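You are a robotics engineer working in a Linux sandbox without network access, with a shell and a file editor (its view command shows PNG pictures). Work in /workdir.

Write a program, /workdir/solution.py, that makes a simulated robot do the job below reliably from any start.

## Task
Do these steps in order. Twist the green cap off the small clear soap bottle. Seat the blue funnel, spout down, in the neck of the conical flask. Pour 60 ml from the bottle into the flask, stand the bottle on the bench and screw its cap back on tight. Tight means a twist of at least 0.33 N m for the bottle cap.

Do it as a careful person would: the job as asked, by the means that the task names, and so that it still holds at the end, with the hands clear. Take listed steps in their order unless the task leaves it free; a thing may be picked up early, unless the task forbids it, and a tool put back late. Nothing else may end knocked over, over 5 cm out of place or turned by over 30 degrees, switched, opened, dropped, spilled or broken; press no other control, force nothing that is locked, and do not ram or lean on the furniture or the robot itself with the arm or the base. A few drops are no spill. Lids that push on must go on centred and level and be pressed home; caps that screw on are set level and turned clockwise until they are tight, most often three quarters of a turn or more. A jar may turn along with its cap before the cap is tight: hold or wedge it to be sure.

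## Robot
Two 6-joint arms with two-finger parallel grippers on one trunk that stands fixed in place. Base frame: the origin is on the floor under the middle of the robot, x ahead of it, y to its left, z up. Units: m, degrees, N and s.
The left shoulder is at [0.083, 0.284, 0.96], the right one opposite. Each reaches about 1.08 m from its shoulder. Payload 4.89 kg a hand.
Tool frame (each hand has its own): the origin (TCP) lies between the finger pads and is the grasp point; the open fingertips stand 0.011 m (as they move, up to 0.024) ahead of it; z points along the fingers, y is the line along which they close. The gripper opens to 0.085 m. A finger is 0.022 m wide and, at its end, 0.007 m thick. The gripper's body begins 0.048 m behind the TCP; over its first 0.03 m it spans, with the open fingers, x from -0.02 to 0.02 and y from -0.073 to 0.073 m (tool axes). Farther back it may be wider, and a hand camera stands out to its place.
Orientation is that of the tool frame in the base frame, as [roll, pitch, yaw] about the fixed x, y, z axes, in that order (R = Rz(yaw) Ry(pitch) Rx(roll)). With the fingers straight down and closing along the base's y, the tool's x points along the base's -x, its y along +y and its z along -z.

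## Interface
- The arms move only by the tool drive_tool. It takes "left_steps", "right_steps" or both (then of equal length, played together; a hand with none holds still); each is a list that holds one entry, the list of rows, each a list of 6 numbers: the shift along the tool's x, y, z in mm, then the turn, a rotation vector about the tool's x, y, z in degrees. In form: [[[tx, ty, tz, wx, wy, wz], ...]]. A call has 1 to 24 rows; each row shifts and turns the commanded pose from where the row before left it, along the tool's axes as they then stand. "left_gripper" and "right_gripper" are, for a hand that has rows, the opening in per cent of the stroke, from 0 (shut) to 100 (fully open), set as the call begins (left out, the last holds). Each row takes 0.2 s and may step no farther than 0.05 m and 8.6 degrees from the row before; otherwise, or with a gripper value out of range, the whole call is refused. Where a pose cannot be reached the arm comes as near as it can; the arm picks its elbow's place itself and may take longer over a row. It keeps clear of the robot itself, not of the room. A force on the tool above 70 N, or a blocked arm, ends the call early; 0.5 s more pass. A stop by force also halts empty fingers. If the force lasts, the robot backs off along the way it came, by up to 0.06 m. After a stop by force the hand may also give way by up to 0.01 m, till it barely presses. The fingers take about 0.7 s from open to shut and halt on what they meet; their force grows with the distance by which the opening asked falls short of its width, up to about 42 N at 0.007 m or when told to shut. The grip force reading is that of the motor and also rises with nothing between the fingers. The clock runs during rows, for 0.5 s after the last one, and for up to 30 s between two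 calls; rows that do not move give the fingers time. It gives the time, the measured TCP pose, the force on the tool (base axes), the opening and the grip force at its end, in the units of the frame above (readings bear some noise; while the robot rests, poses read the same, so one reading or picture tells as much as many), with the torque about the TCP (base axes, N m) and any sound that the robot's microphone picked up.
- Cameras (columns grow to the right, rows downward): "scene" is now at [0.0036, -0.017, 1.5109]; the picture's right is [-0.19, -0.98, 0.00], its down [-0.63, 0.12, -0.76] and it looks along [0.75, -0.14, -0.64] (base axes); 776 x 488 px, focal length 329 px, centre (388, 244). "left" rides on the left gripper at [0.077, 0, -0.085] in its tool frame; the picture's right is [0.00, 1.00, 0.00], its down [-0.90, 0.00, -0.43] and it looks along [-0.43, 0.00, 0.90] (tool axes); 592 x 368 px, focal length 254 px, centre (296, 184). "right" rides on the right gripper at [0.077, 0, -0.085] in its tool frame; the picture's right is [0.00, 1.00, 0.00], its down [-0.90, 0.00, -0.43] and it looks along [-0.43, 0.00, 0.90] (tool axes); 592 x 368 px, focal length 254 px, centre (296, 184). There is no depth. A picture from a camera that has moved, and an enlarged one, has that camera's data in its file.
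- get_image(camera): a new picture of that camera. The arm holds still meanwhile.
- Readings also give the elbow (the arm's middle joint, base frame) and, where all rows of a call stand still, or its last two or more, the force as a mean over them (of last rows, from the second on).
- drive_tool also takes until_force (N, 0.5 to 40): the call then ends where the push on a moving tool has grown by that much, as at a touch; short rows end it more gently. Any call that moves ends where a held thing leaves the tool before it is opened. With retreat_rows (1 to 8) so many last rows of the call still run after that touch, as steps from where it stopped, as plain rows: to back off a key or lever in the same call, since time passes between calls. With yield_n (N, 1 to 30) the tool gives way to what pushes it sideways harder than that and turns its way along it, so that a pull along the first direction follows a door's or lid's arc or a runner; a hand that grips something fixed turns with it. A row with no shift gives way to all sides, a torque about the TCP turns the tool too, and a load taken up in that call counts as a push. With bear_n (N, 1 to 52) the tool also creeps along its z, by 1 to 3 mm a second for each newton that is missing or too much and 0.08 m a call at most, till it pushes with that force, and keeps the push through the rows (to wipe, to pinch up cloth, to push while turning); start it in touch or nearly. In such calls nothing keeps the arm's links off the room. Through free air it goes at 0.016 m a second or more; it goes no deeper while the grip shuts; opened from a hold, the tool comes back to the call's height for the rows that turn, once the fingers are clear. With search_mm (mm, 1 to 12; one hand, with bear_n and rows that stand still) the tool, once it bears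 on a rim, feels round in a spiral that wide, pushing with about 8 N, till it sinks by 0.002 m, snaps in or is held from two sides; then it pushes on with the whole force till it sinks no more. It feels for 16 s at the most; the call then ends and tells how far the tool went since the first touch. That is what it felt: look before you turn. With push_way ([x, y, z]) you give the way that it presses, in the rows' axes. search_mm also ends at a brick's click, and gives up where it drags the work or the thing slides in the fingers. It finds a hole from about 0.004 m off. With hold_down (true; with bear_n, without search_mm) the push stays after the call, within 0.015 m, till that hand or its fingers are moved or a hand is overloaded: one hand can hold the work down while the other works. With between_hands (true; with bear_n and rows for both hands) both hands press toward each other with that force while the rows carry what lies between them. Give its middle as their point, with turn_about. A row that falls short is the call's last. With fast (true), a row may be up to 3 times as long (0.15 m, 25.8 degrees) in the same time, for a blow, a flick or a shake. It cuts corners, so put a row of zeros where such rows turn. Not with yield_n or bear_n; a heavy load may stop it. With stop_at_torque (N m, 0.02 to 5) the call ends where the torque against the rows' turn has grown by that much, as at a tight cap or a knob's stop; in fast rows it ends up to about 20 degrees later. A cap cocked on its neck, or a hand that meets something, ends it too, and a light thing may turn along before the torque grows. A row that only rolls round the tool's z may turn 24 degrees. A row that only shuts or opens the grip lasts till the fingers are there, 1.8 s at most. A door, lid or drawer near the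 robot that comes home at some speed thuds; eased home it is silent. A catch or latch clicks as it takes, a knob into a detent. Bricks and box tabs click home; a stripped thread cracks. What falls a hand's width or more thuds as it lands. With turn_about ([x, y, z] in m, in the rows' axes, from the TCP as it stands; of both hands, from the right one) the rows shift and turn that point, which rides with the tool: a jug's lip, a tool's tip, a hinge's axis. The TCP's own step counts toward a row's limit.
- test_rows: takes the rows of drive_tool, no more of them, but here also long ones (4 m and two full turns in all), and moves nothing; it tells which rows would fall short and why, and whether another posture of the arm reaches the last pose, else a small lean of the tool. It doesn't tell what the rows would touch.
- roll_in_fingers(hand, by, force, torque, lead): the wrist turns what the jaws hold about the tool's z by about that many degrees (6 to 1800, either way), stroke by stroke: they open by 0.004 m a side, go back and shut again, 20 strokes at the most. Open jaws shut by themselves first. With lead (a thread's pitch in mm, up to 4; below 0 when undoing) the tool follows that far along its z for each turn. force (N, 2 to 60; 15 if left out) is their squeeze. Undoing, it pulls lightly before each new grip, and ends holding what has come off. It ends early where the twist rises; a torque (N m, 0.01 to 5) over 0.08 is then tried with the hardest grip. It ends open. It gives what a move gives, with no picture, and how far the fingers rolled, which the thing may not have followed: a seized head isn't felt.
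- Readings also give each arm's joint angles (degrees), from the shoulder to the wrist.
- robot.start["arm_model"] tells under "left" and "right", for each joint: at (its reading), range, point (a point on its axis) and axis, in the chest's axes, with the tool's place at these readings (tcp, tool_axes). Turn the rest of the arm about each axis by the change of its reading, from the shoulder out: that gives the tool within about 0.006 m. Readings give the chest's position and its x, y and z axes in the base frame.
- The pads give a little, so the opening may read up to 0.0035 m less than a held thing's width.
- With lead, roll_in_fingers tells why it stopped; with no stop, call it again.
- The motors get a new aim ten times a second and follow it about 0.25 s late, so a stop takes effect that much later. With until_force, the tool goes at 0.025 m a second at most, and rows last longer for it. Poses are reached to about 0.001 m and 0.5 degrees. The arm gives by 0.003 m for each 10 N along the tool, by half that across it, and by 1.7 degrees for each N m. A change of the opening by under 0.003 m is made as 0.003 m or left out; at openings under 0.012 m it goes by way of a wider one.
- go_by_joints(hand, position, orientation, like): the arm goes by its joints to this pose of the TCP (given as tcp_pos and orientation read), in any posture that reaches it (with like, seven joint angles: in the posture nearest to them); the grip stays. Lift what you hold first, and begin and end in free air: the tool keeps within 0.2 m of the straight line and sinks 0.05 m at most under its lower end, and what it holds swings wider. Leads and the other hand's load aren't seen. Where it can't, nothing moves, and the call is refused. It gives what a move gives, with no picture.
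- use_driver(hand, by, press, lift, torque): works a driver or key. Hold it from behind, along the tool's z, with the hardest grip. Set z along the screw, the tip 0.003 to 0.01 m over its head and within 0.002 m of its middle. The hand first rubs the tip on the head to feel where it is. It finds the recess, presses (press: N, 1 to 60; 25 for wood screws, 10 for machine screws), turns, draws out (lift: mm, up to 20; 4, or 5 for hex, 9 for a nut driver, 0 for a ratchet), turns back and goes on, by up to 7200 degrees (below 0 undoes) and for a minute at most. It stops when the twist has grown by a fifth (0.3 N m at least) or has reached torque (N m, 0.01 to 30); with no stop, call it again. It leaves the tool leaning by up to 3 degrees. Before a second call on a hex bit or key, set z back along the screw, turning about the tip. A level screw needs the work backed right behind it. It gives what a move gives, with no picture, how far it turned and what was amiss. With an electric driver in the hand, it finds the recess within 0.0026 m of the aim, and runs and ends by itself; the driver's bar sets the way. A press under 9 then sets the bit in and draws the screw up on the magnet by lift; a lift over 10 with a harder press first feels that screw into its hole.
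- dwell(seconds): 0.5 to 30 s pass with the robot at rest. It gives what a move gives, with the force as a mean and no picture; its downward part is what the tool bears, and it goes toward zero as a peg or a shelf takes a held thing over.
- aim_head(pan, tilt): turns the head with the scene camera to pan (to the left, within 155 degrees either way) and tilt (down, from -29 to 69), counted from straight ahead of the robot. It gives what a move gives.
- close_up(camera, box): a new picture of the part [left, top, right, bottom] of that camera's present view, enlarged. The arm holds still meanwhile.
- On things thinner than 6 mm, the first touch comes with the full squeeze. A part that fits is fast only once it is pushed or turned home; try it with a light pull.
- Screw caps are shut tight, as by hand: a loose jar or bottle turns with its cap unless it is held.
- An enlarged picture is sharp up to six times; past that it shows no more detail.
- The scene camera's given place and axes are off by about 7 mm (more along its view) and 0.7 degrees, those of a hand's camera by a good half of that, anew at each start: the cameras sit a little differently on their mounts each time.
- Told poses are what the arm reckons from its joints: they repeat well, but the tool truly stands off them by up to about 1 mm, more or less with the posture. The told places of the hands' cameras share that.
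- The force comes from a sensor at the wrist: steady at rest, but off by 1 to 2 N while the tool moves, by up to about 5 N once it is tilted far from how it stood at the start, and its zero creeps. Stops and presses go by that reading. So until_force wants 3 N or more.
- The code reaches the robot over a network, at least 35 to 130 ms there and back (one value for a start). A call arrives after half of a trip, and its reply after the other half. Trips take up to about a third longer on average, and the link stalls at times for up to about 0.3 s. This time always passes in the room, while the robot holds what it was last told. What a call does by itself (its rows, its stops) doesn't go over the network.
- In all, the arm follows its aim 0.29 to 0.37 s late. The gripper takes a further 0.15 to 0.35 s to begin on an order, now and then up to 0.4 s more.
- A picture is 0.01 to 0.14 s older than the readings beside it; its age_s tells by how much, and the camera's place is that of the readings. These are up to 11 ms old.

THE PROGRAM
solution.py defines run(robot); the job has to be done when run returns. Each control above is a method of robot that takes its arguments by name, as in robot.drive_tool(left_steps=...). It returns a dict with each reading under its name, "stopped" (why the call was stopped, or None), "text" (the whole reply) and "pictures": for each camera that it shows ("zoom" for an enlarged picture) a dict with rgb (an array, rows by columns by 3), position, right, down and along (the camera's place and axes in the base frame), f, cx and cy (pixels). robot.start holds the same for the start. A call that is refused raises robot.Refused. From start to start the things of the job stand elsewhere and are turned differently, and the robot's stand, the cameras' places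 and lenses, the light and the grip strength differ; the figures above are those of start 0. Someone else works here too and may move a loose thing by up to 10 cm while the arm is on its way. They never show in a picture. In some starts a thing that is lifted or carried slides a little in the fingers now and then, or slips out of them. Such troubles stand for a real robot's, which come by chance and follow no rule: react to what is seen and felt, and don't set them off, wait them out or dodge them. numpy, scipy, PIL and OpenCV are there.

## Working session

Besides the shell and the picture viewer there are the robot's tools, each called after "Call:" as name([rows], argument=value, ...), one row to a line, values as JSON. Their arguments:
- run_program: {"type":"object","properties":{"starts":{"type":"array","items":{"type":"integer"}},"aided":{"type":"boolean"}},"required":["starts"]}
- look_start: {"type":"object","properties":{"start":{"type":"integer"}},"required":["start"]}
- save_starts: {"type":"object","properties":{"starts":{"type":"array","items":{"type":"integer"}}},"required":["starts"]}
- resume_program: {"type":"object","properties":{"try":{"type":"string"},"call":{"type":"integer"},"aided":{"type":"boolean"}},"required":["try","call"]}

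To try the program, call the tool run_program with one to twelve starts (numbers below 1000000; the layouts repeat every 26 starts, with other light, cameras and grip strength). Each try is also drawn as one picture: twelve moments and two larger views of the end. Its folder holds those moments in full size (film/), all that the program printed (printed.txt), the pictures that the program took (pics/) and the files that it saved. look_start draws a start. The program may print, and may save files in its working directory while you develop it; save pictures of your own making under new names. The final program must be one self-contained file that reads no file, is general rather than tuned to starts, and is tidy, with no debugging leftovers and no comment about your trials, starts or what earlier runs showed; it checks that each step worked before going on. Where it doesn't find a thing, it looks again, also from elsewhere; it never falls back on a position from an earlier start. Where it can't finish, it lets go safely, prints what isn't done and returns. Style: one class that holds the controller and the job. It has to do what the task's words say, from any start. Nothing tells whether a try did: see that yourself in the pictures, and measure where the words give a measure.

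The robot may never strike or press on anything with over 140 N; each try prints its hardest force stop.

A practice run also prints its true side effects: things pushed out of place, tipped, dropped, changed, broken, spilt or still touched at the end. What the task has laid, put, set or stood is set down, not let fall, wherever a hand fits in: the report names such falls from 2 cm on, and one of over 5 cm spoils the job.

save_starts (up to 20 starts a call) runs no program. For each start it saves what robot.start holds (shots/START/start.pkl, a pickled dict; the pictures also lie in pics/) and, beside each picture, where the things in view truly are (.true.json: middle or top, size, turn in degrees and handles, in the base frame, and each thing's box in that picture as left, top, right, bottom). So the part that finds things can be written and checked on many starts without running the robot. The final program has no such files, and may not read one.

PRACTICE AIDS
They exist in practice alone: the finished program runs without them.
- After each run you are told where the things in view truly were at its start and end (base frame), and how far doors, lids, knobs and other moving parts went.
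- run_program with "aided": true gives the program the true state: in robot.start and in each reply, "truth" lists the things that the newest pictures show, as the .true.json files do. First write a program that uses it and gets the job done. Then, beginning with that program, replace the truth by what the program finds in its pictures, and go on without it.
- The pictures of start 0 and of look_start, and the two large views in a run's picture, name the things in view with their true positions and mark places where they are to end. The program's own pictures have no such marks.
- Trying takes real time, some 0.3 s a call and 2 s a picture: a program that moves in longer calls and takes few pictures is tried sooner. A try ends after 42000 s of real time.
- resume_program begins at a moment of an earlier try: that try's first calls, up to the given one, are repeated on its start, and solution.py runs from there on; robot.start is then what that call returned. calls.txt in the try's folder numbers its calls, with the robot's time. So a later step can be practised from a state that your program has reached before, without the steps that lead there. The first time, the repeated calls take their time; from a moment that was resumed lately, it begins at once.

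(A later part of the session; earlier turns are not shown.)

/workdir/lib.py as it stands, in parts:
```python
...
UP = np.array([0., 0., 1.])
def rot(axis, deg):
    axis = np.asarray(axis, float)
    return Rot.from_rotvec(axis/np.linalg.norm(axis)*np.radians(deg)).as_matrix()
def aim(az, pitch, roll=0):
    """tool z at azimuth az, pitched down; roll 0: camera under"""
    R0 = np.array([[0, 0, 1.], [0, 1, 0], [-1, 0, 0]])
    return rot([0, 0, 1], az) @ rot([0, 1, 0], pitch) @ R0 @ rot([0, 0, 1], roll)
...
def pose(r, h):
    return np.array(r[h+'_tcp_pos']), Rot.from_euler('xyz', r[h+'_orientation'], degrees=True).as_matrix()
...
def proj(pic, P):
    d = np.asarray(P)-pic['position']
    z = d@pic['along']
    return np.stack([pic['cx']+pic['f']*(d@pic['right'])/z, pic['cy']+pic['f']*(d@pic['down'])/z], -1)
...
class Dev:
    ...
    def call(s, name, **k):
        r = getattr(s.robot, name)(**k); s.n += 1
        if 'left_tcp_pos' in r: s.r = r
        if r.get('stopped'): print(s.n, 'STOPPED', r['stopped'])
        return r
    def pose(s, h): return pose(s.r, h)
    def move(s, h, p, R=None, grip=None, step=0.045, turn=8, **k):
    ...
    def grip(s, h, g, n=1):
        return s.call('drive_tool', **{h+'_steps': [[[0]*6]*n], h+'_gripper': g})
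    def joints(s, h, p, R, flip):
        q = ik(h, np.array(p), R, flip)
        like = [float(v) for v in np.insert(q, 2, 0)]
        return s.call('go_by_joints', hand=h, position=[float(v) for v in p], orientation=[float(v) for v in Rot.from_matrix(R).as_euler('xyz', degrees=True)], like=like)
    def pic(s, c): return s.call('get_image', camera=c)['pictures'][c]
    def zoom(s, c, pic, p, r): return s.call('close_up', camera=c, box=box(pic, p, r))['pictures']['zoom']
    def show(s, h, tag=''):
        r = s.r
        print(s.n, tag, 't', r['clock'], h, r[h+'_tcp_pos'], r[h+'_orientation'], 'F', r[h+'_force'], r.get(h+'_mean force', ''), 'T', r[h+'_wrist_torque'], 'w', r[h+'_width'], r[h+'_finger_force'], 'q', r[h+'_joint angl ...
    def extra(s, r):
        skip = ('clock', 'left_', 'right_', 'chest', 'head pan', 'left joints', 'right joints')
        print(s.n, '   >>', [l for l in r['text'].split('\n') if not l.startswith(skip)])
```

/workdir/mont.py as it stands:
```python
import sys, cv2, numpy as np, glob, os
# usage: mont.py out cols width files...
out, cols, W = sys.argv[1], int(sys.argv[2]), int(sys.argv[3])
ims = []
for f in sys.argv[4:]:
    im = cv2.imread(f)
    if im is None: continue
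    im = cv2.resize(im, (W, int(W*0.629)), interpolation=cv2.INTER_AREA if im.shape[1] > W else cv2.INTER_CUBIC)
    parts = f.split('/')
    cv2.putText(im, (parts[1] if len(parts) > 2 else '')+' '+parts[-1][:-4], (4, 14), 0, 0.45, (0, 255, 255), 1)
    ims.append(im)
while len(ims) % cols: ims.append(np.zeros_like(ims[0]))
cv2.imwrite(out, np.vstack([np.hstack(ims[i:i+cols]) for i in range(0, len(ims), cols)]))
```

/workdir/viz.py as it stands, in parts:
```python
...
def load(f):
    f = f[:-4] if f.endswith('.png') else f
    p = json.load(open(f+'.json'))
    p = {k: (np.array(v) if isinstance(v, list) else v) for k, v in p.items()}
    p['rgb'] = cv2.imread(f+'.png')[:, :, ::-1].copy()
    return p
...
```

View /workdir/tmp/m.png

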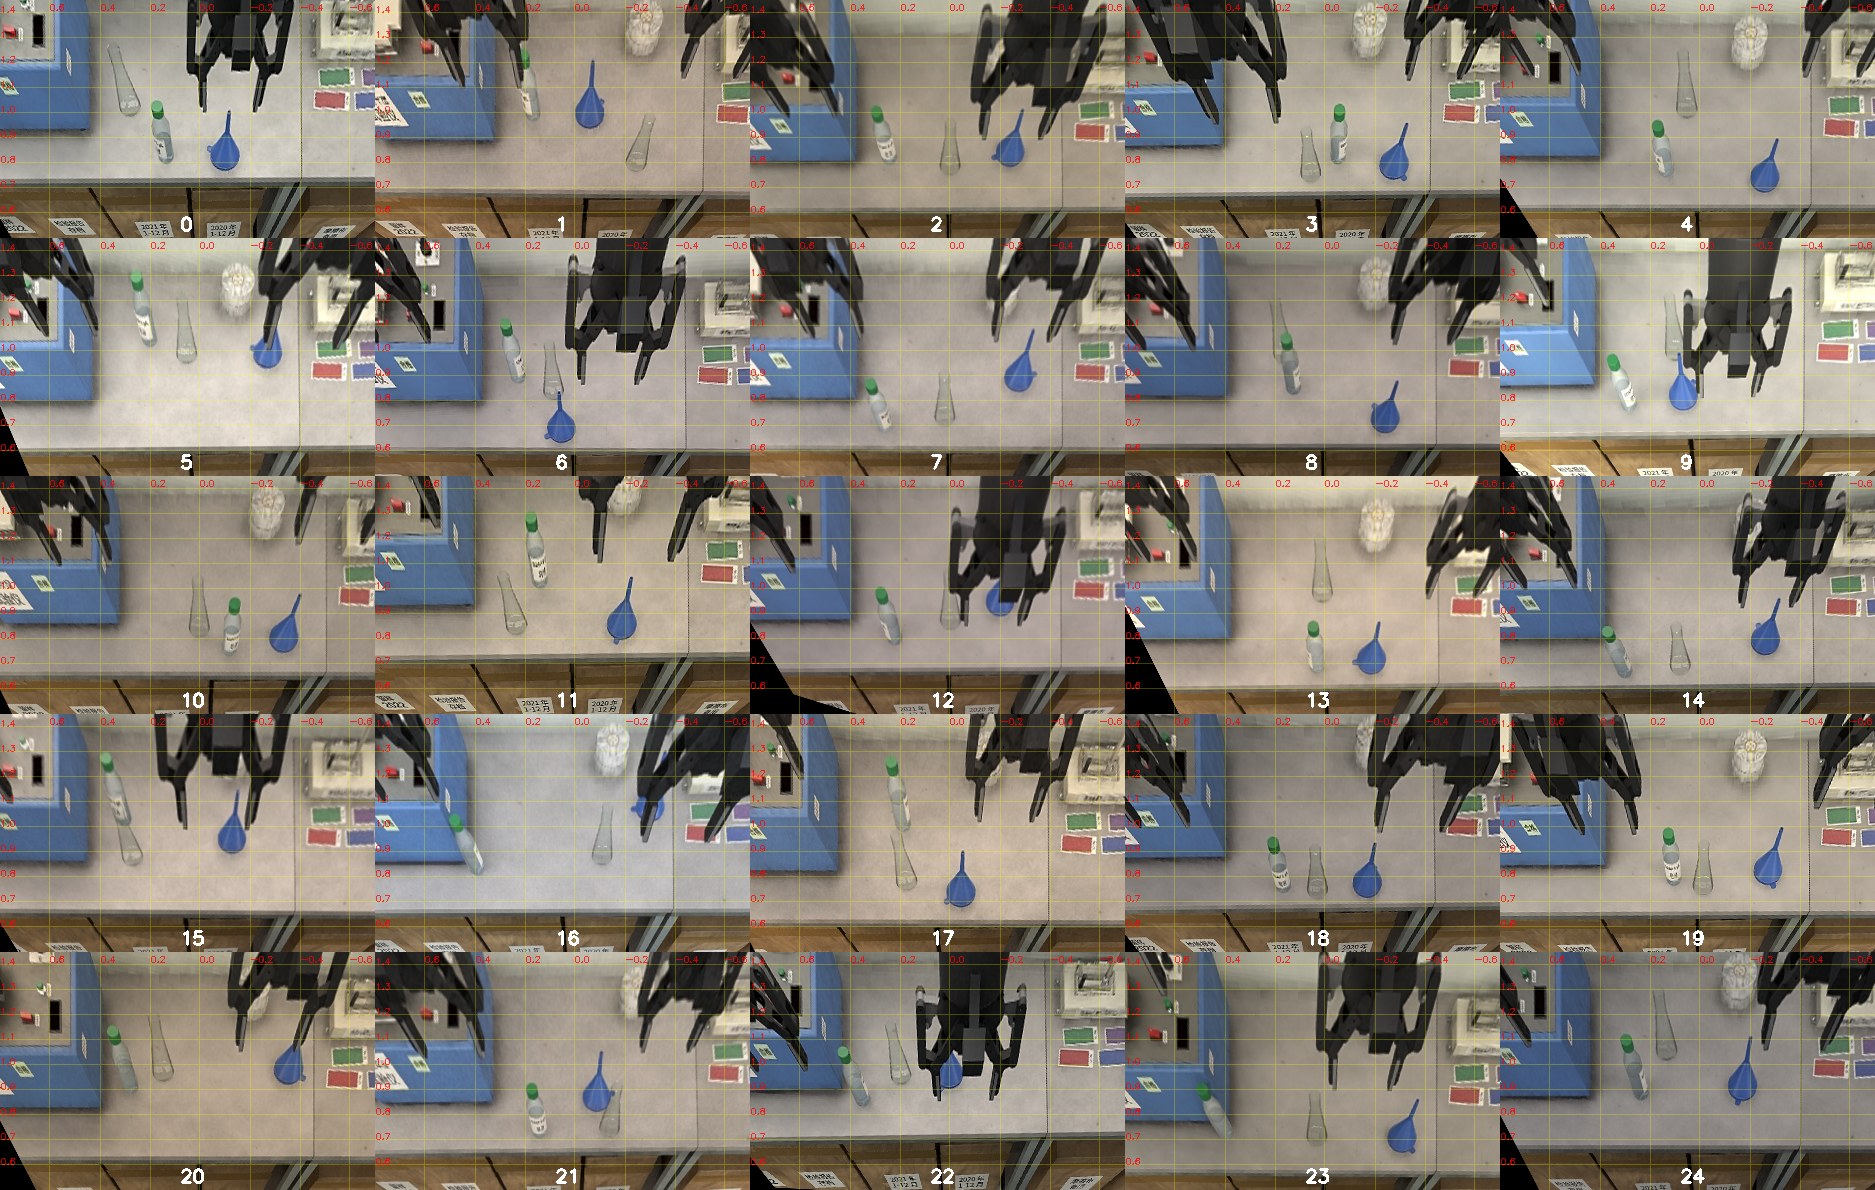

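```bash
cd /workdir; cat >> lib.py <<'E'
def truth(d, cam='scene'):
    r = d.call('get_image', camera=cam)
    T = {t['name']: t for t in r['truth']}
    print(d.n, 'truth', [(n, t.get('centre'), t.get('yaw'), t.get('tilt')) for n, t in T.items() if 'heat' not in n])
    return T, r['pictures'][cam]
E
cat > solution.py <<'E'
import sys; sys.path.insert(0, '/workdir')
from lib import *
def run(robot):
    d = Dev(robot)
    d.call('aim_head', pan=0, tilt=38)
    d.move('right', [0.5, -0.35, 1.2])
    d.joints('left', [0.5, 0.3, 1.15], aim(-25, 5, 180), -1)
    T, sp = truth(d)
    B = np.array(T['soap bottle']['centre']); B[2] = 0.86
    R = aim(-35, 5, 180)
    d.move('left', B-0.1*R[:, 2]+[0, 0, 0.1], R); d.move('left', B-0.1*R[:, 2], R); d.show('left')
    T, sp = truth(d, 'left')
    B = np.array(T['soap bottle']['centre']); B[2] = 0.86
    d.move('left', B, R, step=0.02); d.show('left'); d.move('left', B, R); d.show('left')
    r = d.grip('left', 0); d.show('left'); d.extra(r)
    T, sp = truth(d, 'left')
    C = np.array([B[0], B[1], 0.943])
    Rc = aim(20, 90)
    d.move('right', C+[0, 0, 0.1], Rc, grip=65); d.show('right'); d.pic('right')
    d.move('right', C, Rc, step=0.02); d.move('right', C, Rc); d.show('right'); d.pic('right'); d.pic('left')
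    sp = d.pic('scene'); d.zoom('scene', sp, C, 0.12)
    r = d.grip('right', 0); d.show('right'); d.show('left'); d.extra(r)
    r = d.call('roll_in_fingers', hand='right', by=-900, force=40, lead=-3); d.extra(r); d.show('right'); d.show('left')
    T, sp = truth(d, 'left')
    p, Rc = d.pose('right')
    r = d.move('right', p+[0, 0, 0.03], Rc, step=0.005, until_force=8); d.extra(r); d.show('right'); d.show('left')
    T, sp = truth(d, 'left')
    sp = d.pic('scene'); d.zoom('scene', sp, C, 0.06)
E
```

```text
(no output)
```

Call:
run_program(starts=[13], aided=true)

```text
start 13: the program ran to its end; ended at 60 s after 26 calls; force stops 0; side effects: soap bottle is still touched; soap bottle/cap is still touched; picture: runs/005_start13/film.png
truly, at the start (base frame, m): soap bottle middle [0.698, 0.033, 0.869], turned 173.0 degrees; funnel middle [0.723, -0.173, 0.862], turned 97.0 degrees; conical flask middle [0.99, 0.011, 0.867], turned -180.0 degrees; bottle cap middle [0.698, 0.033, 0.932], turned 173.0 degrees
truly, at the end (base frame, m): soap bottle middle [0.698, 0.033, 0.869], turned 173.0 degrees; funnel middle [0.723, -0.173, 0.862], turned 97.0 degrees; conical flask middle [0.99, 0.011, 0.867], turned -180.0 degrees; bottle cap middle [0.697, 0.033, 0.97], turned 161.0 degrees
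t [0.6981, 0.0326, 0.8601] [178.6, -84.7, -33.5] F [0.7, 1.4, -0.7]  T [-0.01, -0.08, -0.26] w 0.0851 0.1 q [14.2, 38.0, 0.0, 104.9, 47.3, -69.4, -1.9]
10  t 14.4 left [0.6981, 0.0334, 0.8605] [178.4, -84.9, -33.5] F [0.5, 1.4, -1.0] [0.75, 1.18, -0.9] T [-0.04, -0.14, -0.26] w 0.0605 43.2 q [14.0, 38.0, 0.0, 105.0, 47.5, -69.1, -1.8]
10    >> []
11 truth [('soap bottle', [0.698, 0.033, 0.869], 173.0, 0), ('funnel', [0.723, -0.173, 0.862], 97.0, 0), ('conical flask', [0.99, 0.011, 0.867], -180.0, 0), ('bottle cap', [0.698, 0.033, 0.932], 173.0, 0)]
12  t 18.4 right [0.6985, 0.0317, 1.0436] [179.8, 0.0, -160.1] F [0.0, -0.3, -0.1]  T [0.04, 0.0, 0.0] w 0.0552 0.1 q [25.3, 40.9, 0.0, 48.4, 89.3, 89.8, 5.5]
15  t 22.2 right [0.6979, 0.033, 0.943] [-179.7, -0.2, -159.6] F [-0.4, -0.1, 0.2]  T [0.01, -0.04, 0.01] w 0.0552 0.1 q [25.6, 42.9, 0.0, 59.7, 102.4, 90.3, 5.2]
20  t 24.9 right [0.698, 0.0329, 0.9431] [-179.6, -0.2, -159.6] F [-0.2, -0.6, 0.3] [-0.24, -0.36, 0.1] T [0.04, -0.03, 0.02] w 0.0372 43.5 q [25.6, 42.9, 0.0, 59.7, 102.4, 90.4, 5.2]
20  t 24.9 left [0.698, 0.0333, 0.8605] [178.4, -84.9, -33.5] F [0.9, 1.0, -0.8] [0.84, 1.19, -0.87] T [-0.01, -0.08, -0.23] w 0.0605 43.3 q [14.1, 38.0, 0.0, 105.0, 47.6, -69.1, -1.8]
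20    >> []
21 STOPPED it has come off its thread and is still held
21    >> ['fingers rolled: -341.0', 'strokes: 4', 'stopped: it has come off its thread and is still held']
21  t 57.8 right [0.6973, 0.0332, 0.952] [-180.0, -0.4, 6.2] F [0.3, 0.2, 0.0]  T [-0.03, 0.04, 0.0] w 0.0367 43.5 q [25.6, 42.2, 0.0, 59.8, 102.4, 90.1, -160.6]
21  t 57.8 left [0.6978, 0.0334, 0.8606] [177.0, -85.0, -32.0] F [0.6, 1.2, -0.8]  T [0.02, -0.08, -0.27] w 0.0605 43.5 q [14.1, 38.0, 0.0, 105.1, 47.8, -69.1, -1.6]
22 truth [('soap bottle', [0.698, 0.033, 0.869], 173.0, 0), ('funnel', [0.723, -0.173, 0.862], 97.0, 0), ('conical flask', [0.99, 0.011, 0.867], -180.0, 0), ('bottle cap', [0.698, 0.033, 0.94], 161.0, 1)]
23    >> []
23  t 60.1 right [0.6971, 0.0332, 0.9817] [-180.0, -0.4, 6.2] F [0.1, 0.1, -0.6]  T [0.0, 0.01, -0.01] w 0.0367 44.1 q [25.6, 41.4, 0.0, 56.8, 98.6, 90.1, -160.6]
23  t 60.1 left [0.6978, 0.0334, 0.8606] [177.1, -85.0, -32.1] F [0.6, 0.9, -0.8]  T [0.03, -0.09, -0.23] w 0.0605 42.7 q [14.1, 38.0, 0.0, 105.1, 47.8, -69.1, -1.7]
24 truth [('soap bottle', [0.698, 0.033, 0.869], 173.0, 0), ('funnel', [0.723, -0.173, 0.862], 97.0, 0), ('conical flask', [0.99, 0.011, 0.867], -180.0, 0), ('bottle cap', [0.697, 0.033, 0.97], 161.0, 1)]
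```

```bash
cd /workdir; python3 mont.py tmp/m.png 3 560 $(ls runs/005_start13/pics/*.png | grep -v /000_ | tail -n +3)
```

```text
(no output)
```

View /workdir/tmp/m.png

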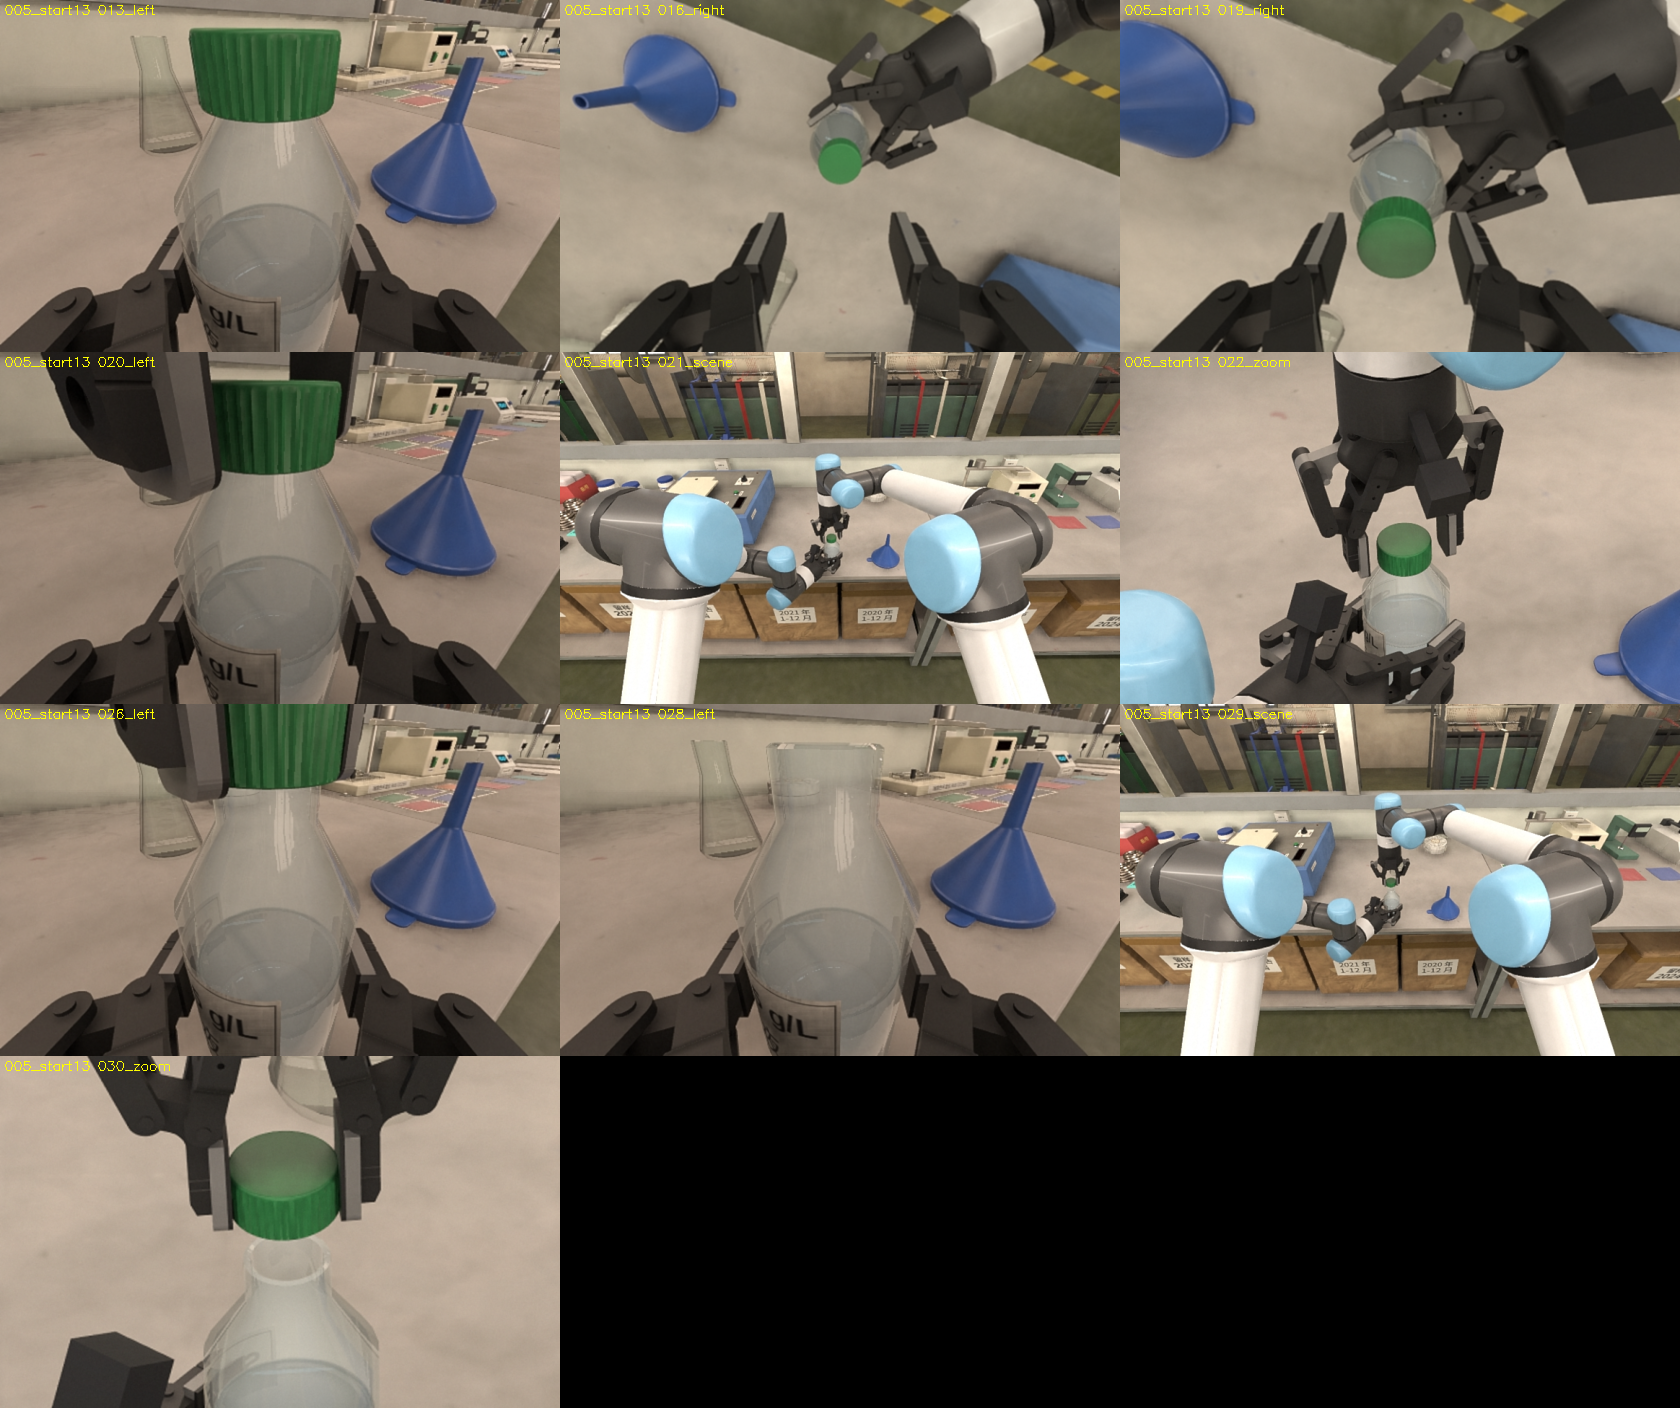

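```bash
cd /workdir; cat runs/005_start13/calls.txt | tail -6; cat > solution.py <<'E'
import sys; sys.path.insert(0, '/workdir')
from lib import *
def run(robot):
    d = Dev(robot)
    p, Rc = d.pose('right')
    d.move('right', p+[0, 0, 0.06])
    spot = np.array([0.67, -0.33, 0.83])
    d.move('right', spot+[0, 0, 0.21], aim(0, 90))
    d.move('right', spot+[0, 0, 0.01]); d.show('right')
    r = d.move('right', spot-[0, 0, 0.02], step=0.003, until_force=4); d.extra(r); d.show('right')
    T, sp = truth(d, 'right')
    d.grip('right', 65); d.move('right', spot+[0, 0, 0.2])
    T, sp = truth(d, 'right')
    # let the bottle go
    p, R = d.pose('left')
    d.grip('left', 100); d.move('left', p-0.08*R[:, 2]); d.move('left', p-0.08*R[:, 2]+[0, 0, 0.2]); d.move('left', [0.5, 0.35, 1.2])
    r = d.joints('left', [0.55, 0.35, 1.15], aim(-20, 50), 1); d.show('left')
    T, sp = truth(d)
    def axis(T):
        t = T['funnel']; y = np.radians(t['yaw'])
        return np.array(t['centre'][:2])-0.01*np.array([np.cos(y), np.sin(y)])
    R = aim(10, 45)
    G = np.r_[axis(T), 0.903]-0.005*R[:, 2]
    d.move('right', G-0.08*R[:, 2]+[0, 0, 0.08], R, grip=50); d.move('right', G-0.08*R[:, 2], R)
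    T, sp = truth(d, 'right')
    G = np.r_[axis(T), 0.903]-0.005*R[:, 2]
    d.move('right', G, R, step=0.02); d.move('right', G, R); d.grip('right', 0); d.show('right')
    T, sp = truth(d, 'right')
    p, R = d.pose('right')
    o_t = R.T@(np.r_[axis(T), 0.8]-p); m_t = R.T@-UP
    d.move('right', p+[0, 0, 0.2], step=0.03); d.show('right')
    T, sp = truth(d, 'right')
    # hand-over
    O = np.array([0.72, 0.0, 1.12]); m = np.array([0, 1., 0])
    Rh = rot([0, 1, 0], 30) @ rot([1, 0, 0], 90) @ aim(0, 45)
    d.move('right', O-Rh@o_t, Rh, step=0.03, turn=6); d.move('right', O-Rh@o_t, Rh); d.show('right')
    h = np.radians(35.6)
    e = rot([0, 1, 0], 40)@np.array([-1., 0, 0])
    z = -m*np.cos(h)-e*np.sin(h); x = np.cross(m, e)*-1
    if x[2] > 0: x = -x
    Rl = np.column_stack([x, np.cross(z, x), z])
    rim = O+0.056*e-0.005*m
    G = rim-0.008*z
    d.move('left', G-0.1*z, Rl, grip=35); d.show('left')
    T, sp = truth(d, 'left')
    d.move('left', G, Rl, step=0.015, until_force=6); d.show('left'); d.move('left', G, Rl)
    T, sp = truth(d, 'left'); sp = d.pic('scene'); d.zoom('scene', sp, O, 0.1)
    r = d.grip('left', 0); d.show('left'); d.show('right')
    T, sp = truth(d, 'left')
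    d.grip('right', 50); d.show('left'); d.show('right')
    T, sp = truth(d, 'left'); sp = d.pic('scene'); d.zoom('scene', sp, O, 0.1)
    p, R = d.pose('right'); d.move('right', p-0.1*R[:, 2]); d.pic('right')
    p, R = d.pose('left'); o_l = R.T@(O-p); m_l = R.T@m
    K = np.array(T['conical flask']['centre']) if 'conical flask' in T else np.array([0.99, 0.011, 0])
    z = aim(-20, 54.4)[:, 2]; x = rot([0, 0, 1], -20)@np.array([0, 1., 0])
    Rs = np.column_stack([x, np.cross(z, x), z]); print('axis', Rs@m_l)
    top = np.r_[K[:2], 0.996]
    d.move('right', [0.6, -0.3, 1.15], aim(30, 60))
    d.move('left', top+[-0.12, 0.05, 0.12]-Rs@o_l, Rs, step=0.03, turn=6); d.show('left')
    T, sp = truth(d, 'left'); d.pic('right')
    d.move('left', top+[0, 0, 0.085]-Rs@o_l, Rs, step=0.03); d.show('left')
    T, sp = truth(d); d.zoom('scene', sp, top, 0.12)
E
```

```text
21 57.8 s roll_in_fingers
22 57.9 s get_image
23 60.1 s drive_tool
24 60.2 s get_image
25 60.3 s get_image
26 60.4 s close_up
```

Call:
resume_program(try="005_start13", call=23, aided=true)

```text
start 13: the program ran to its end; ended at 127 s after 52 calls; force stops 0; side effects: none; picture: runs/006_start13/film.png
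truly, at the start (base frame, m): soap bottle middle [0.698, 0.033, 0.869], turned 173.0 degrees; funnel middle [0.723, -0.173, 0.862], turned 97.0 degrees; conical flask middle [0.99, 0.011, 0.867], turned -180.0 degrees; bottle cap middle [0.698, 0.033, 0.932], turned 173.0 degrees
truly, at the end (base frame, m): soap bottle middle [0.698, 0.033, 0.869], turned 173.0 degrees; funnel middle [0.723, -0.173, 0.862], turned 97.0 degrees; conical flask middle [0.99, 0.011, 0.867], turned -180.0 degrees; bottle cap middle [0.696, -0.085, 0.809], turned -174.0 degrees; webbing roll middle [1.22, -0.199, 0.837], turned 51.0 degrees
truly, parts that move: heat press tester power switch turns from -7 (shut) to 7 (open) degrees: -7 at the start, -7 to -7 on the way, -7 at the end
0.173, 0.862], 97.0, 0), ('conical flask', [0.99, 0.011, 0.867], -180.0, 0), ('bottle cap', [0.696, -0.085, 0.809], -174.0, 0)]
33  t 109.0 left [0.6745, 0.0015, 1.1593] [-125.2, 50.0, -179.9] F [0.2, 0.9, -1.2]  T [-0.16, -0.05, -0.12] w 0.0293 0.1 q [9.5, 19.6, 0.0, 100.3, 177.0, 42.9, 9.1]
35 truth [('soap bottle', [0.698, 0.033, 0.869], 173.0, 0), ('funnel', [0.723, -0.173, 0.862], 97.0, 0), ('conical flask', [0.99, 0.011, 0.867], -180.0, 0), ('bottle cap', [0.696, -0.085, 0.809], -174.0, 0)]
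38  t 111.7 left [0.6736, 0.0016, 1.1587] [-125.2, 50.0, -179.9] F [0.4, 0.8, -1.4] [0.61, 0.75, -1.37] T [-0.17, -0.06, -0.14] w 0.0 31.2 q [9.5, 19.5, 0.0, 100.5, 177.1, 42.9, 9.1]
38  t 111.7 right [0.6732, -0.1115, 1.1591] [174.4, -1.8, 12.7] F [-0.1, -0.1, 0.1] [-0.09, -0.24, -0.23] T [0.01, -0.02, 0.0] w 0.0 35.5 q [17.5, 25.7, 0.0, 56.4, 83.3, 95.8, -175.2]
39 truth [('soap bottle', [0.698, 0.033, 0.869], 173.0, 0), ('funnel', [0.723, -0.173, 0.862], 97.0, 0), ('conical flask', [0.99, 0.011, 0.867], -180.0, 0), ('bottle cap', [0.696, -0.085, 0.809], -174.0, 0)]
40  t 113.3 left [0.6736, 0.0017, 1.1587] [-125.2, 50.0, -179.9] F [0.6, 0.6, -1.3] [0.57, 0.75, -1.36] T [-0.15, -0.04, -0.15] w 0.0 31.1 q [9.5, 19.5, 0.0, 100.5, 177.1, 42.9, 9.1]
40  t 113.3 right [0.6732, -0.1115, 1.1591] [174.4, -1.8, 12.7] F [-0.2, -0.2, -0.3] [-0.13, -0.24, -0.28] T [0.03, -0.03, 0.0] w 0.0425 0.1 q [17.5, 25.7, 0.0, 56.4, 83.3, 95.8, -175.2]
41 truth [('soap bottle', [0.698, 0.033, 0.869], 173.0, 0), ('funnel', [0.723, -0.173, 0.862], 97.0, 0), ('conical flask', [0.99, 0.011, 0.867], -180.0, 0), ('bottle cap', [0.696, -0.085, 0.809], -174.0, 0)]
axis [-5.68759523e-03  8.76240452e-04  9.99983442e-01]
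47  t 124.4 left [0.8129, 0.083, 1.1172] [144.5, -0.1, 69.9] F [-0.3, 0.4, 0.0]  T [-0.01, -0.06, -0.06] w 0.0 31.2 q [13.7, 28.9, 0.0, 72.2, 136.5, 86.4, -95.3]
48 truth [('soap bottle', [0.698, 0.033, 0.869], 173.0, 0), ('funnel', [0.723, -0.173, 0.862], 97.0, 0), ('conical flask', [0.99, 0.011, 0.867], -180.0, 0), ('bottle cap', [0.696, -0.085, 0.809], -174.0, 0)]
50  t 126.4 left [0.9327, 0.0319, 1.083] [144.6, -0.1, 70.0] F [0.2, 0.5, -0.7]  T [-0.05, -0.06, -0.09] w 0.0 31.1 q [15.2, 51.1, 0.0, 39.5, 126.0, 87.3, -94.0]
51 truth [('soap bottle', [0.698, 0.033, 0.869], 173.0, 0), ('funnel', [0.723, -0.173, 0.862], 97.0, 0), ('conical flask', [0.99, 0.011, 0.867], -180.0, 0), ('bottle cap', [0.696, -0.085, 0.809], -174.0, 0), ('webbing roll', [1.22, -0.199, 0.837], 51.0, 0)]
```

```bash
cd /workdir; head -30 runs/006_start13/printed.txt | cut -c1-260; cat runs/006_start13/calls.txt | sed -n '22,45p' | tr '\n' ';'
```

```text
3  t 63.2 right [0.6928, -0.011, 1.0303] [179.5, -0.2, 18.2] F [0.1, -0.3, 0.5]  T [0.05, 0.02, 0.01] w 0.0367 43.5 q [22.8, 36.1, 0.0, 58.5, 94.8, 90.5, -175.4]
9    >> ['right hand out of reach, approached as far as the arm can: row 8 (row 8: joint 6 at its end (1 is at the shoulder); short by 0.005 m and 1.0 degrees)']
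9  t 77.8 right [0.6784, -0.1092, 0.9564] [177.6, -0.6, 11.8] F [0.5, -0.5, 0.2]  T [0.07, 0.08, 0.01] w 0.0367 44.0 q [16.4, 29.6, 0.0, 80.0, 110.0, 92.4, -175.4]
10 truth [('soap bottle', [0.698, 0.033, 0.869], 173.0, 0), ('funnel', [0.723, -0.173, 0.862], 97.0, 0), ('conical flask', [0.99, 0.011, 0.867], -180.0, 0), ('bottle cap', [0.679, -0.11, 0.945], 167.0, 3)]
13 truth [('soap bottle', [0.698, 0.033, 0.869], 173.0, 0), ('funnel', [0.723, -0.173, 0.862], 97.0, 0), ('conical flask', [0.99, 0.011, 0.867], -180.0, 0), ('bottle cap', [0.696, -0.085, 0.809], -174.0, 0)]
18  t 91.1 left [0.55, 0.3498, 1.1505] [-180.0, 40.0, 160.1] F [0.5, 0.8, -0.9]  T [-0.1, -0.05, -0.15] w 0.0851 0.1 q [-20.1, -20.9, 0.0, 122.0, 133.8, 65.6, -32.7]
19 truth [('soap bottle', [0.698, 0.033, 0.869], 173.0, 0), ('funnel', [0.723, -0.173, 0.862], 97.0, 0), ('conical flask', [0.99, 0.011, 0.867], -180.0, 0), ('bottle cap', [0.696, -0.085, 0.809], -174.0, 0)]
22 truth [('soap bottle', [0.698, 0.033, 0.869], 173.0, 0), ('funnel', [0.723, -0.173, 0.862], 97.0, 0), ('conical flask', [0.99, 0.011, 0.867], -180.0, 0), ('bottle cap', [0.696, -0.085, 0.809], -174.0, 0)]
25  t 97.8 right [0.6756, -0.1145, 0.9595] [175.1, -0.5, 12.3] F [0.3, 0.1, 0.2] [0.11, -0.25, 0.07] T [0.01, 0.04, 0.0] w 0.0 35.6 q [16.9, 29.2, 0.0, 80.2, 109.5, 94.9, -175.4]
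26 truth [('soap bottle', [0.698, 0.033, 0.869], 173.0, 0), ('funnel', [0.723, -0.173, 0.862], 97.0, 0), ('conical flask', [0.99, 0.011, 0.867], -180.0, 0), ('bottle cap', [0.696, -0.085, 0.809], -174.0, 0)]
27  t 100.0 right [0.6745, -0.1138, 1.1597] [175.1, -0.5, 12.3] F [-0.1, -0.2, 0.2]  T [0.03, -0.02, -0.01] w 0.0 35.3 q [17.0, 26.5, 0.0, 54.7, 81.3, 94.9, -175.3]
28 truth [('soap bottle', [0.698, 0.033, 0.869], 173.0, 0), ('funnel', [0.723, -0.173, 0.862], 97.0, 0), ('conical flask', [0.99, 0.011, 0.867], -180.0, 0), ('bottle cap', [0.696, -0.085, 0.809], -174.0, 0)]
30  t 102.0 right [0.6732, -0.1119, 1.159] [174.4, -1.8, 12.7] F [-0.4, -0.1, 0.1]  T [0.02, -0.06, 0.0] w 0.0 35.1 q [17.5, 25.6, 0.0, 56.4, 83.4, 95.8, -175.2]
31  t 104.1 left [0.6272, 0.082, 1.1959] [-126.2, 50.0, 179.6] F [0.3, 0.7, -0.5]  T [-0.1, -0.01, -0.14] w 0.0293 0.0 q [0.9, 6.2, 0.0, 109.8, 166.4, 36.6, 0.5]
32 truth [('soap bottle', [0.698, 0.033, 0.869], 173.0, 0), ('funnel', [0.723, -0.173, 0.862], 97.0, 0), ('conical flask', [0.99, 0.011, 0.867], -180.0, 0), ('bottle cap', [0.696, -0.085, 0.809], -174.0, 0)]
33  t 109.0 left [0.6745, 0.0015, 1.1593] [-125.2, 50.0, -179.9] F [0.2, 0.9, -1.2]  T [-0.16, -0.05, -0.12] w 0.0293 0.1 q [9.5, 19.6, 0.0, 100.3, 177.0, 42.9, 9.1]
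35 truth [('soap bottle', [0.698, 0.033, 0.869], 173.0, 0), ('funnel', [0.723, -0.173, 0.862], 97.0, 0), ('conical flask', [0.99, 0.011, 0.867], -180.0, 0), ('bottle cap', [0.696, -0.085, 0.809], -174.0, 0)]
38  t 111.7 left [0.6736, 0.0016, 1.1587] [-125.2, 50.0, -179.9] F [0.4, 0.8, -1.4] [0.61, 0.75, -1.37] T [-0.17, -0.06, -0.14] w 0.0 31.2 q [9.5, 19.5, 0.0, 100.5, 177.1, 42.9, 9.1]
38  t 111.7 right [0.6732, -0.1115, 1.1591] [174.4, -1.8, 12.7] F [-0.1, -0.1, 0.1] [-0.09, -0.24, -0.23] T [0.01, -0.02, 0.0] w 0.0 35.5 q [17.5, 25.7, 0.0, 56.4, 83.3, 95.8, -175.2]
39 truth [('soap bottle', [0.698, 0.033, 0.869], 173.0, 0), ('funnel', [0.723, -0.173, 0.862], 97.0, 0), ('conical flask', [0.99, 0.011, 0.867], -180.0, 0), ('bottle cap', [0.696, -0.085, 0.809], -174.0, 0)]
40  t 113.3 left [0.6736, 0.0017, 1.1587] [-125.2, 50.0, -179.9] F [0.6, 0.6, -1.3] [0.57, 0.75, -1.36] T [-0.15, -0.04, -0.15] w 0.0 31.1 q [9.5, 19.5, 0.0, 100.5, 177.1, 42.9, 9.1]
40  t 113.3 right [0.6732, -0.1115, 1.1591] [174.4, -1.8, 12.7] F [-0.2, -0.2, -0.3] [-0.13, -0.24, -0.28] T [0.03, -0.03, 0.0] w 0.0425 0.1 q [17.5, 25.7, 0.0, 56.4, 83.3, 95.8, -175.2]
41 truth [('soap bottle', [0.698, 0.033, 0.869], 173.0, 0), ('funnel', [0.723, -0.173, 0.862], 97.0, 0), ('conical flask', [0.99, 0.011, 0.867], -180.0, 0), ('bottle cap', [0.696, -0.085, 0.809], -174.0, 0)]
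axis [-5.68759523e-03  8.76240452e-04  9.99983442e-01]
47  t 124.4 left [0.8129, 0.083, 1.1172] [144.5, -0.1, 69.9] F [-0.3, 0.4, 0.0]  T [-0.01, -0.06, -0.06] w 0.0 31.2 q [13.7, 28.9, 0.0, 72.2, 136.5, 86.4, -95.3]
48 truth [('soap bottle', [0.698, 0.033, 0.869], 173.0, 0), ('funnel', [0.723, -0.173, 0.862], 97.0, 0), ('conical flask', [0.99, 0.011, 0.867], -180.0, 0), ('bottle cap', [0.696, -0.085, 0.809], -174.0, 0)]
50  t 126.4 left [0.9327, 0.0319, 1.083] [144.6, -0.1, 70.0] F [0.2, 0.5, -0.7]  T [-0.05, -0.06, -0.09] w 0.0 31.1 q [15.2, 51.1, 0.0, 39.5, 126.0, 87.3, -94.0]
51 truth [('soap bottle', [0.698, 0.033, 0.869], 173.0, 0), ('funnel', [0.723, -0.173, 0.862], 97.0, 0), ('conical flask', [0.99, 0.011, 0.867], -180.0, 0), ('bottle cap', [0.696, -0.085, 0.809], -174.0, 0), ('webbing roll', [1.22, -0.199, 0.837], 51.0, 0)]
22 57.9 s get_image;23 60.1 s drive_tool;24 61.2 s drive_tool;25 62.3 s drive_tool;26 63.2 s drive_tool;27 65.8 s drive_tool;28 68.3 s drive_tool;29 70.8 s drive_tool;30 73.2 s drive_tool;31 75.5 s drive_tool;32 77.8 s drive_tool;33 77.9 s get_image;34 79.3 s drive_tool;35 80.2 s drive_tool;36 80.3 s get_image;37 81.9 s drive_tool;38 83.0 s drive_tool;39 84.7 s drive_tool;40 87.0 s drive_tool;41 91.1 s go_by_joints;42 91.2 s get_image;43 92.7 s drive_tool;44 93.7 s drive_tool;45 93.8 s get_image;
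```

```bash
cd /workdir; cat > fing.py <<'E'
from viz import *
import pickle
def toolcam(d, h):
    p, R = pose(d, h); c = d['pictures'][h]
    return R.T@(c['position']-p), R.T@np.column_stack([c['right'], c['down'], c['along']])
if __name__ == '__main__':
    A = []
    for s in range(30):
        d = pickle.load(open(f'shots/{s}/start.pkl', 'rb'))
        for h in ['left', 'right']:
            t, M = toolcam(d, h); A.append(np.r_[t, M.ravel()])
    A = np.array(A); print(A.mean(0).round(5), A.std(0).round(5))
    ims = []
    for s, h in [(9, 'right'), (13, 'left')]:
        d = pickle.load(open(f'shots/{s}/start.pkl', 'rb'))
        t, M = toolcam(d, h)
        pic = dict(position=t, right=M[:, 0], down=M[:, 1], along=M[:, 2], f=253.5, cx=296, cy=184)
        im = d['pictures'][h]['rgb'][215:, 20:230, ::-1]
        im = cv2.resize(((im/255.)**0.6*255).astype(np.uint8), None, fx=4, fy=4, interpolation=cv2.INTER_CUBIC)
        for x in (-0.011, 0.011):
            for y in (-0.0426, -0.0496):
                for z in (0.011, -0.0265):
                    u, v = (proj(pic, [x, y, z])-[20, 215])*4
                    cv2.circle(im, (int(u), int(v)), 3, (0, 0, 255), -1)
        ims.append(im)
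    cv2.imwrite('tmp/m.png', np.hstack(ims))
E
python3 fing.py
```

```text
[ 7.6940e-02 -6.0000e-05 -8.4430e-02 -3.0000e-05 -9.0276e-01 -4.3017e-01
  1.0000e+00  2.0000e-05 -1.1000e-04  1.1000e-04 -4.3017e-01  9.0276e-01] [0.00058 0.00058 0.00056 0.00097 0.00041 0.00087 0.      0.001   0.00077
 0.00083 0.00087 0.00041]
```

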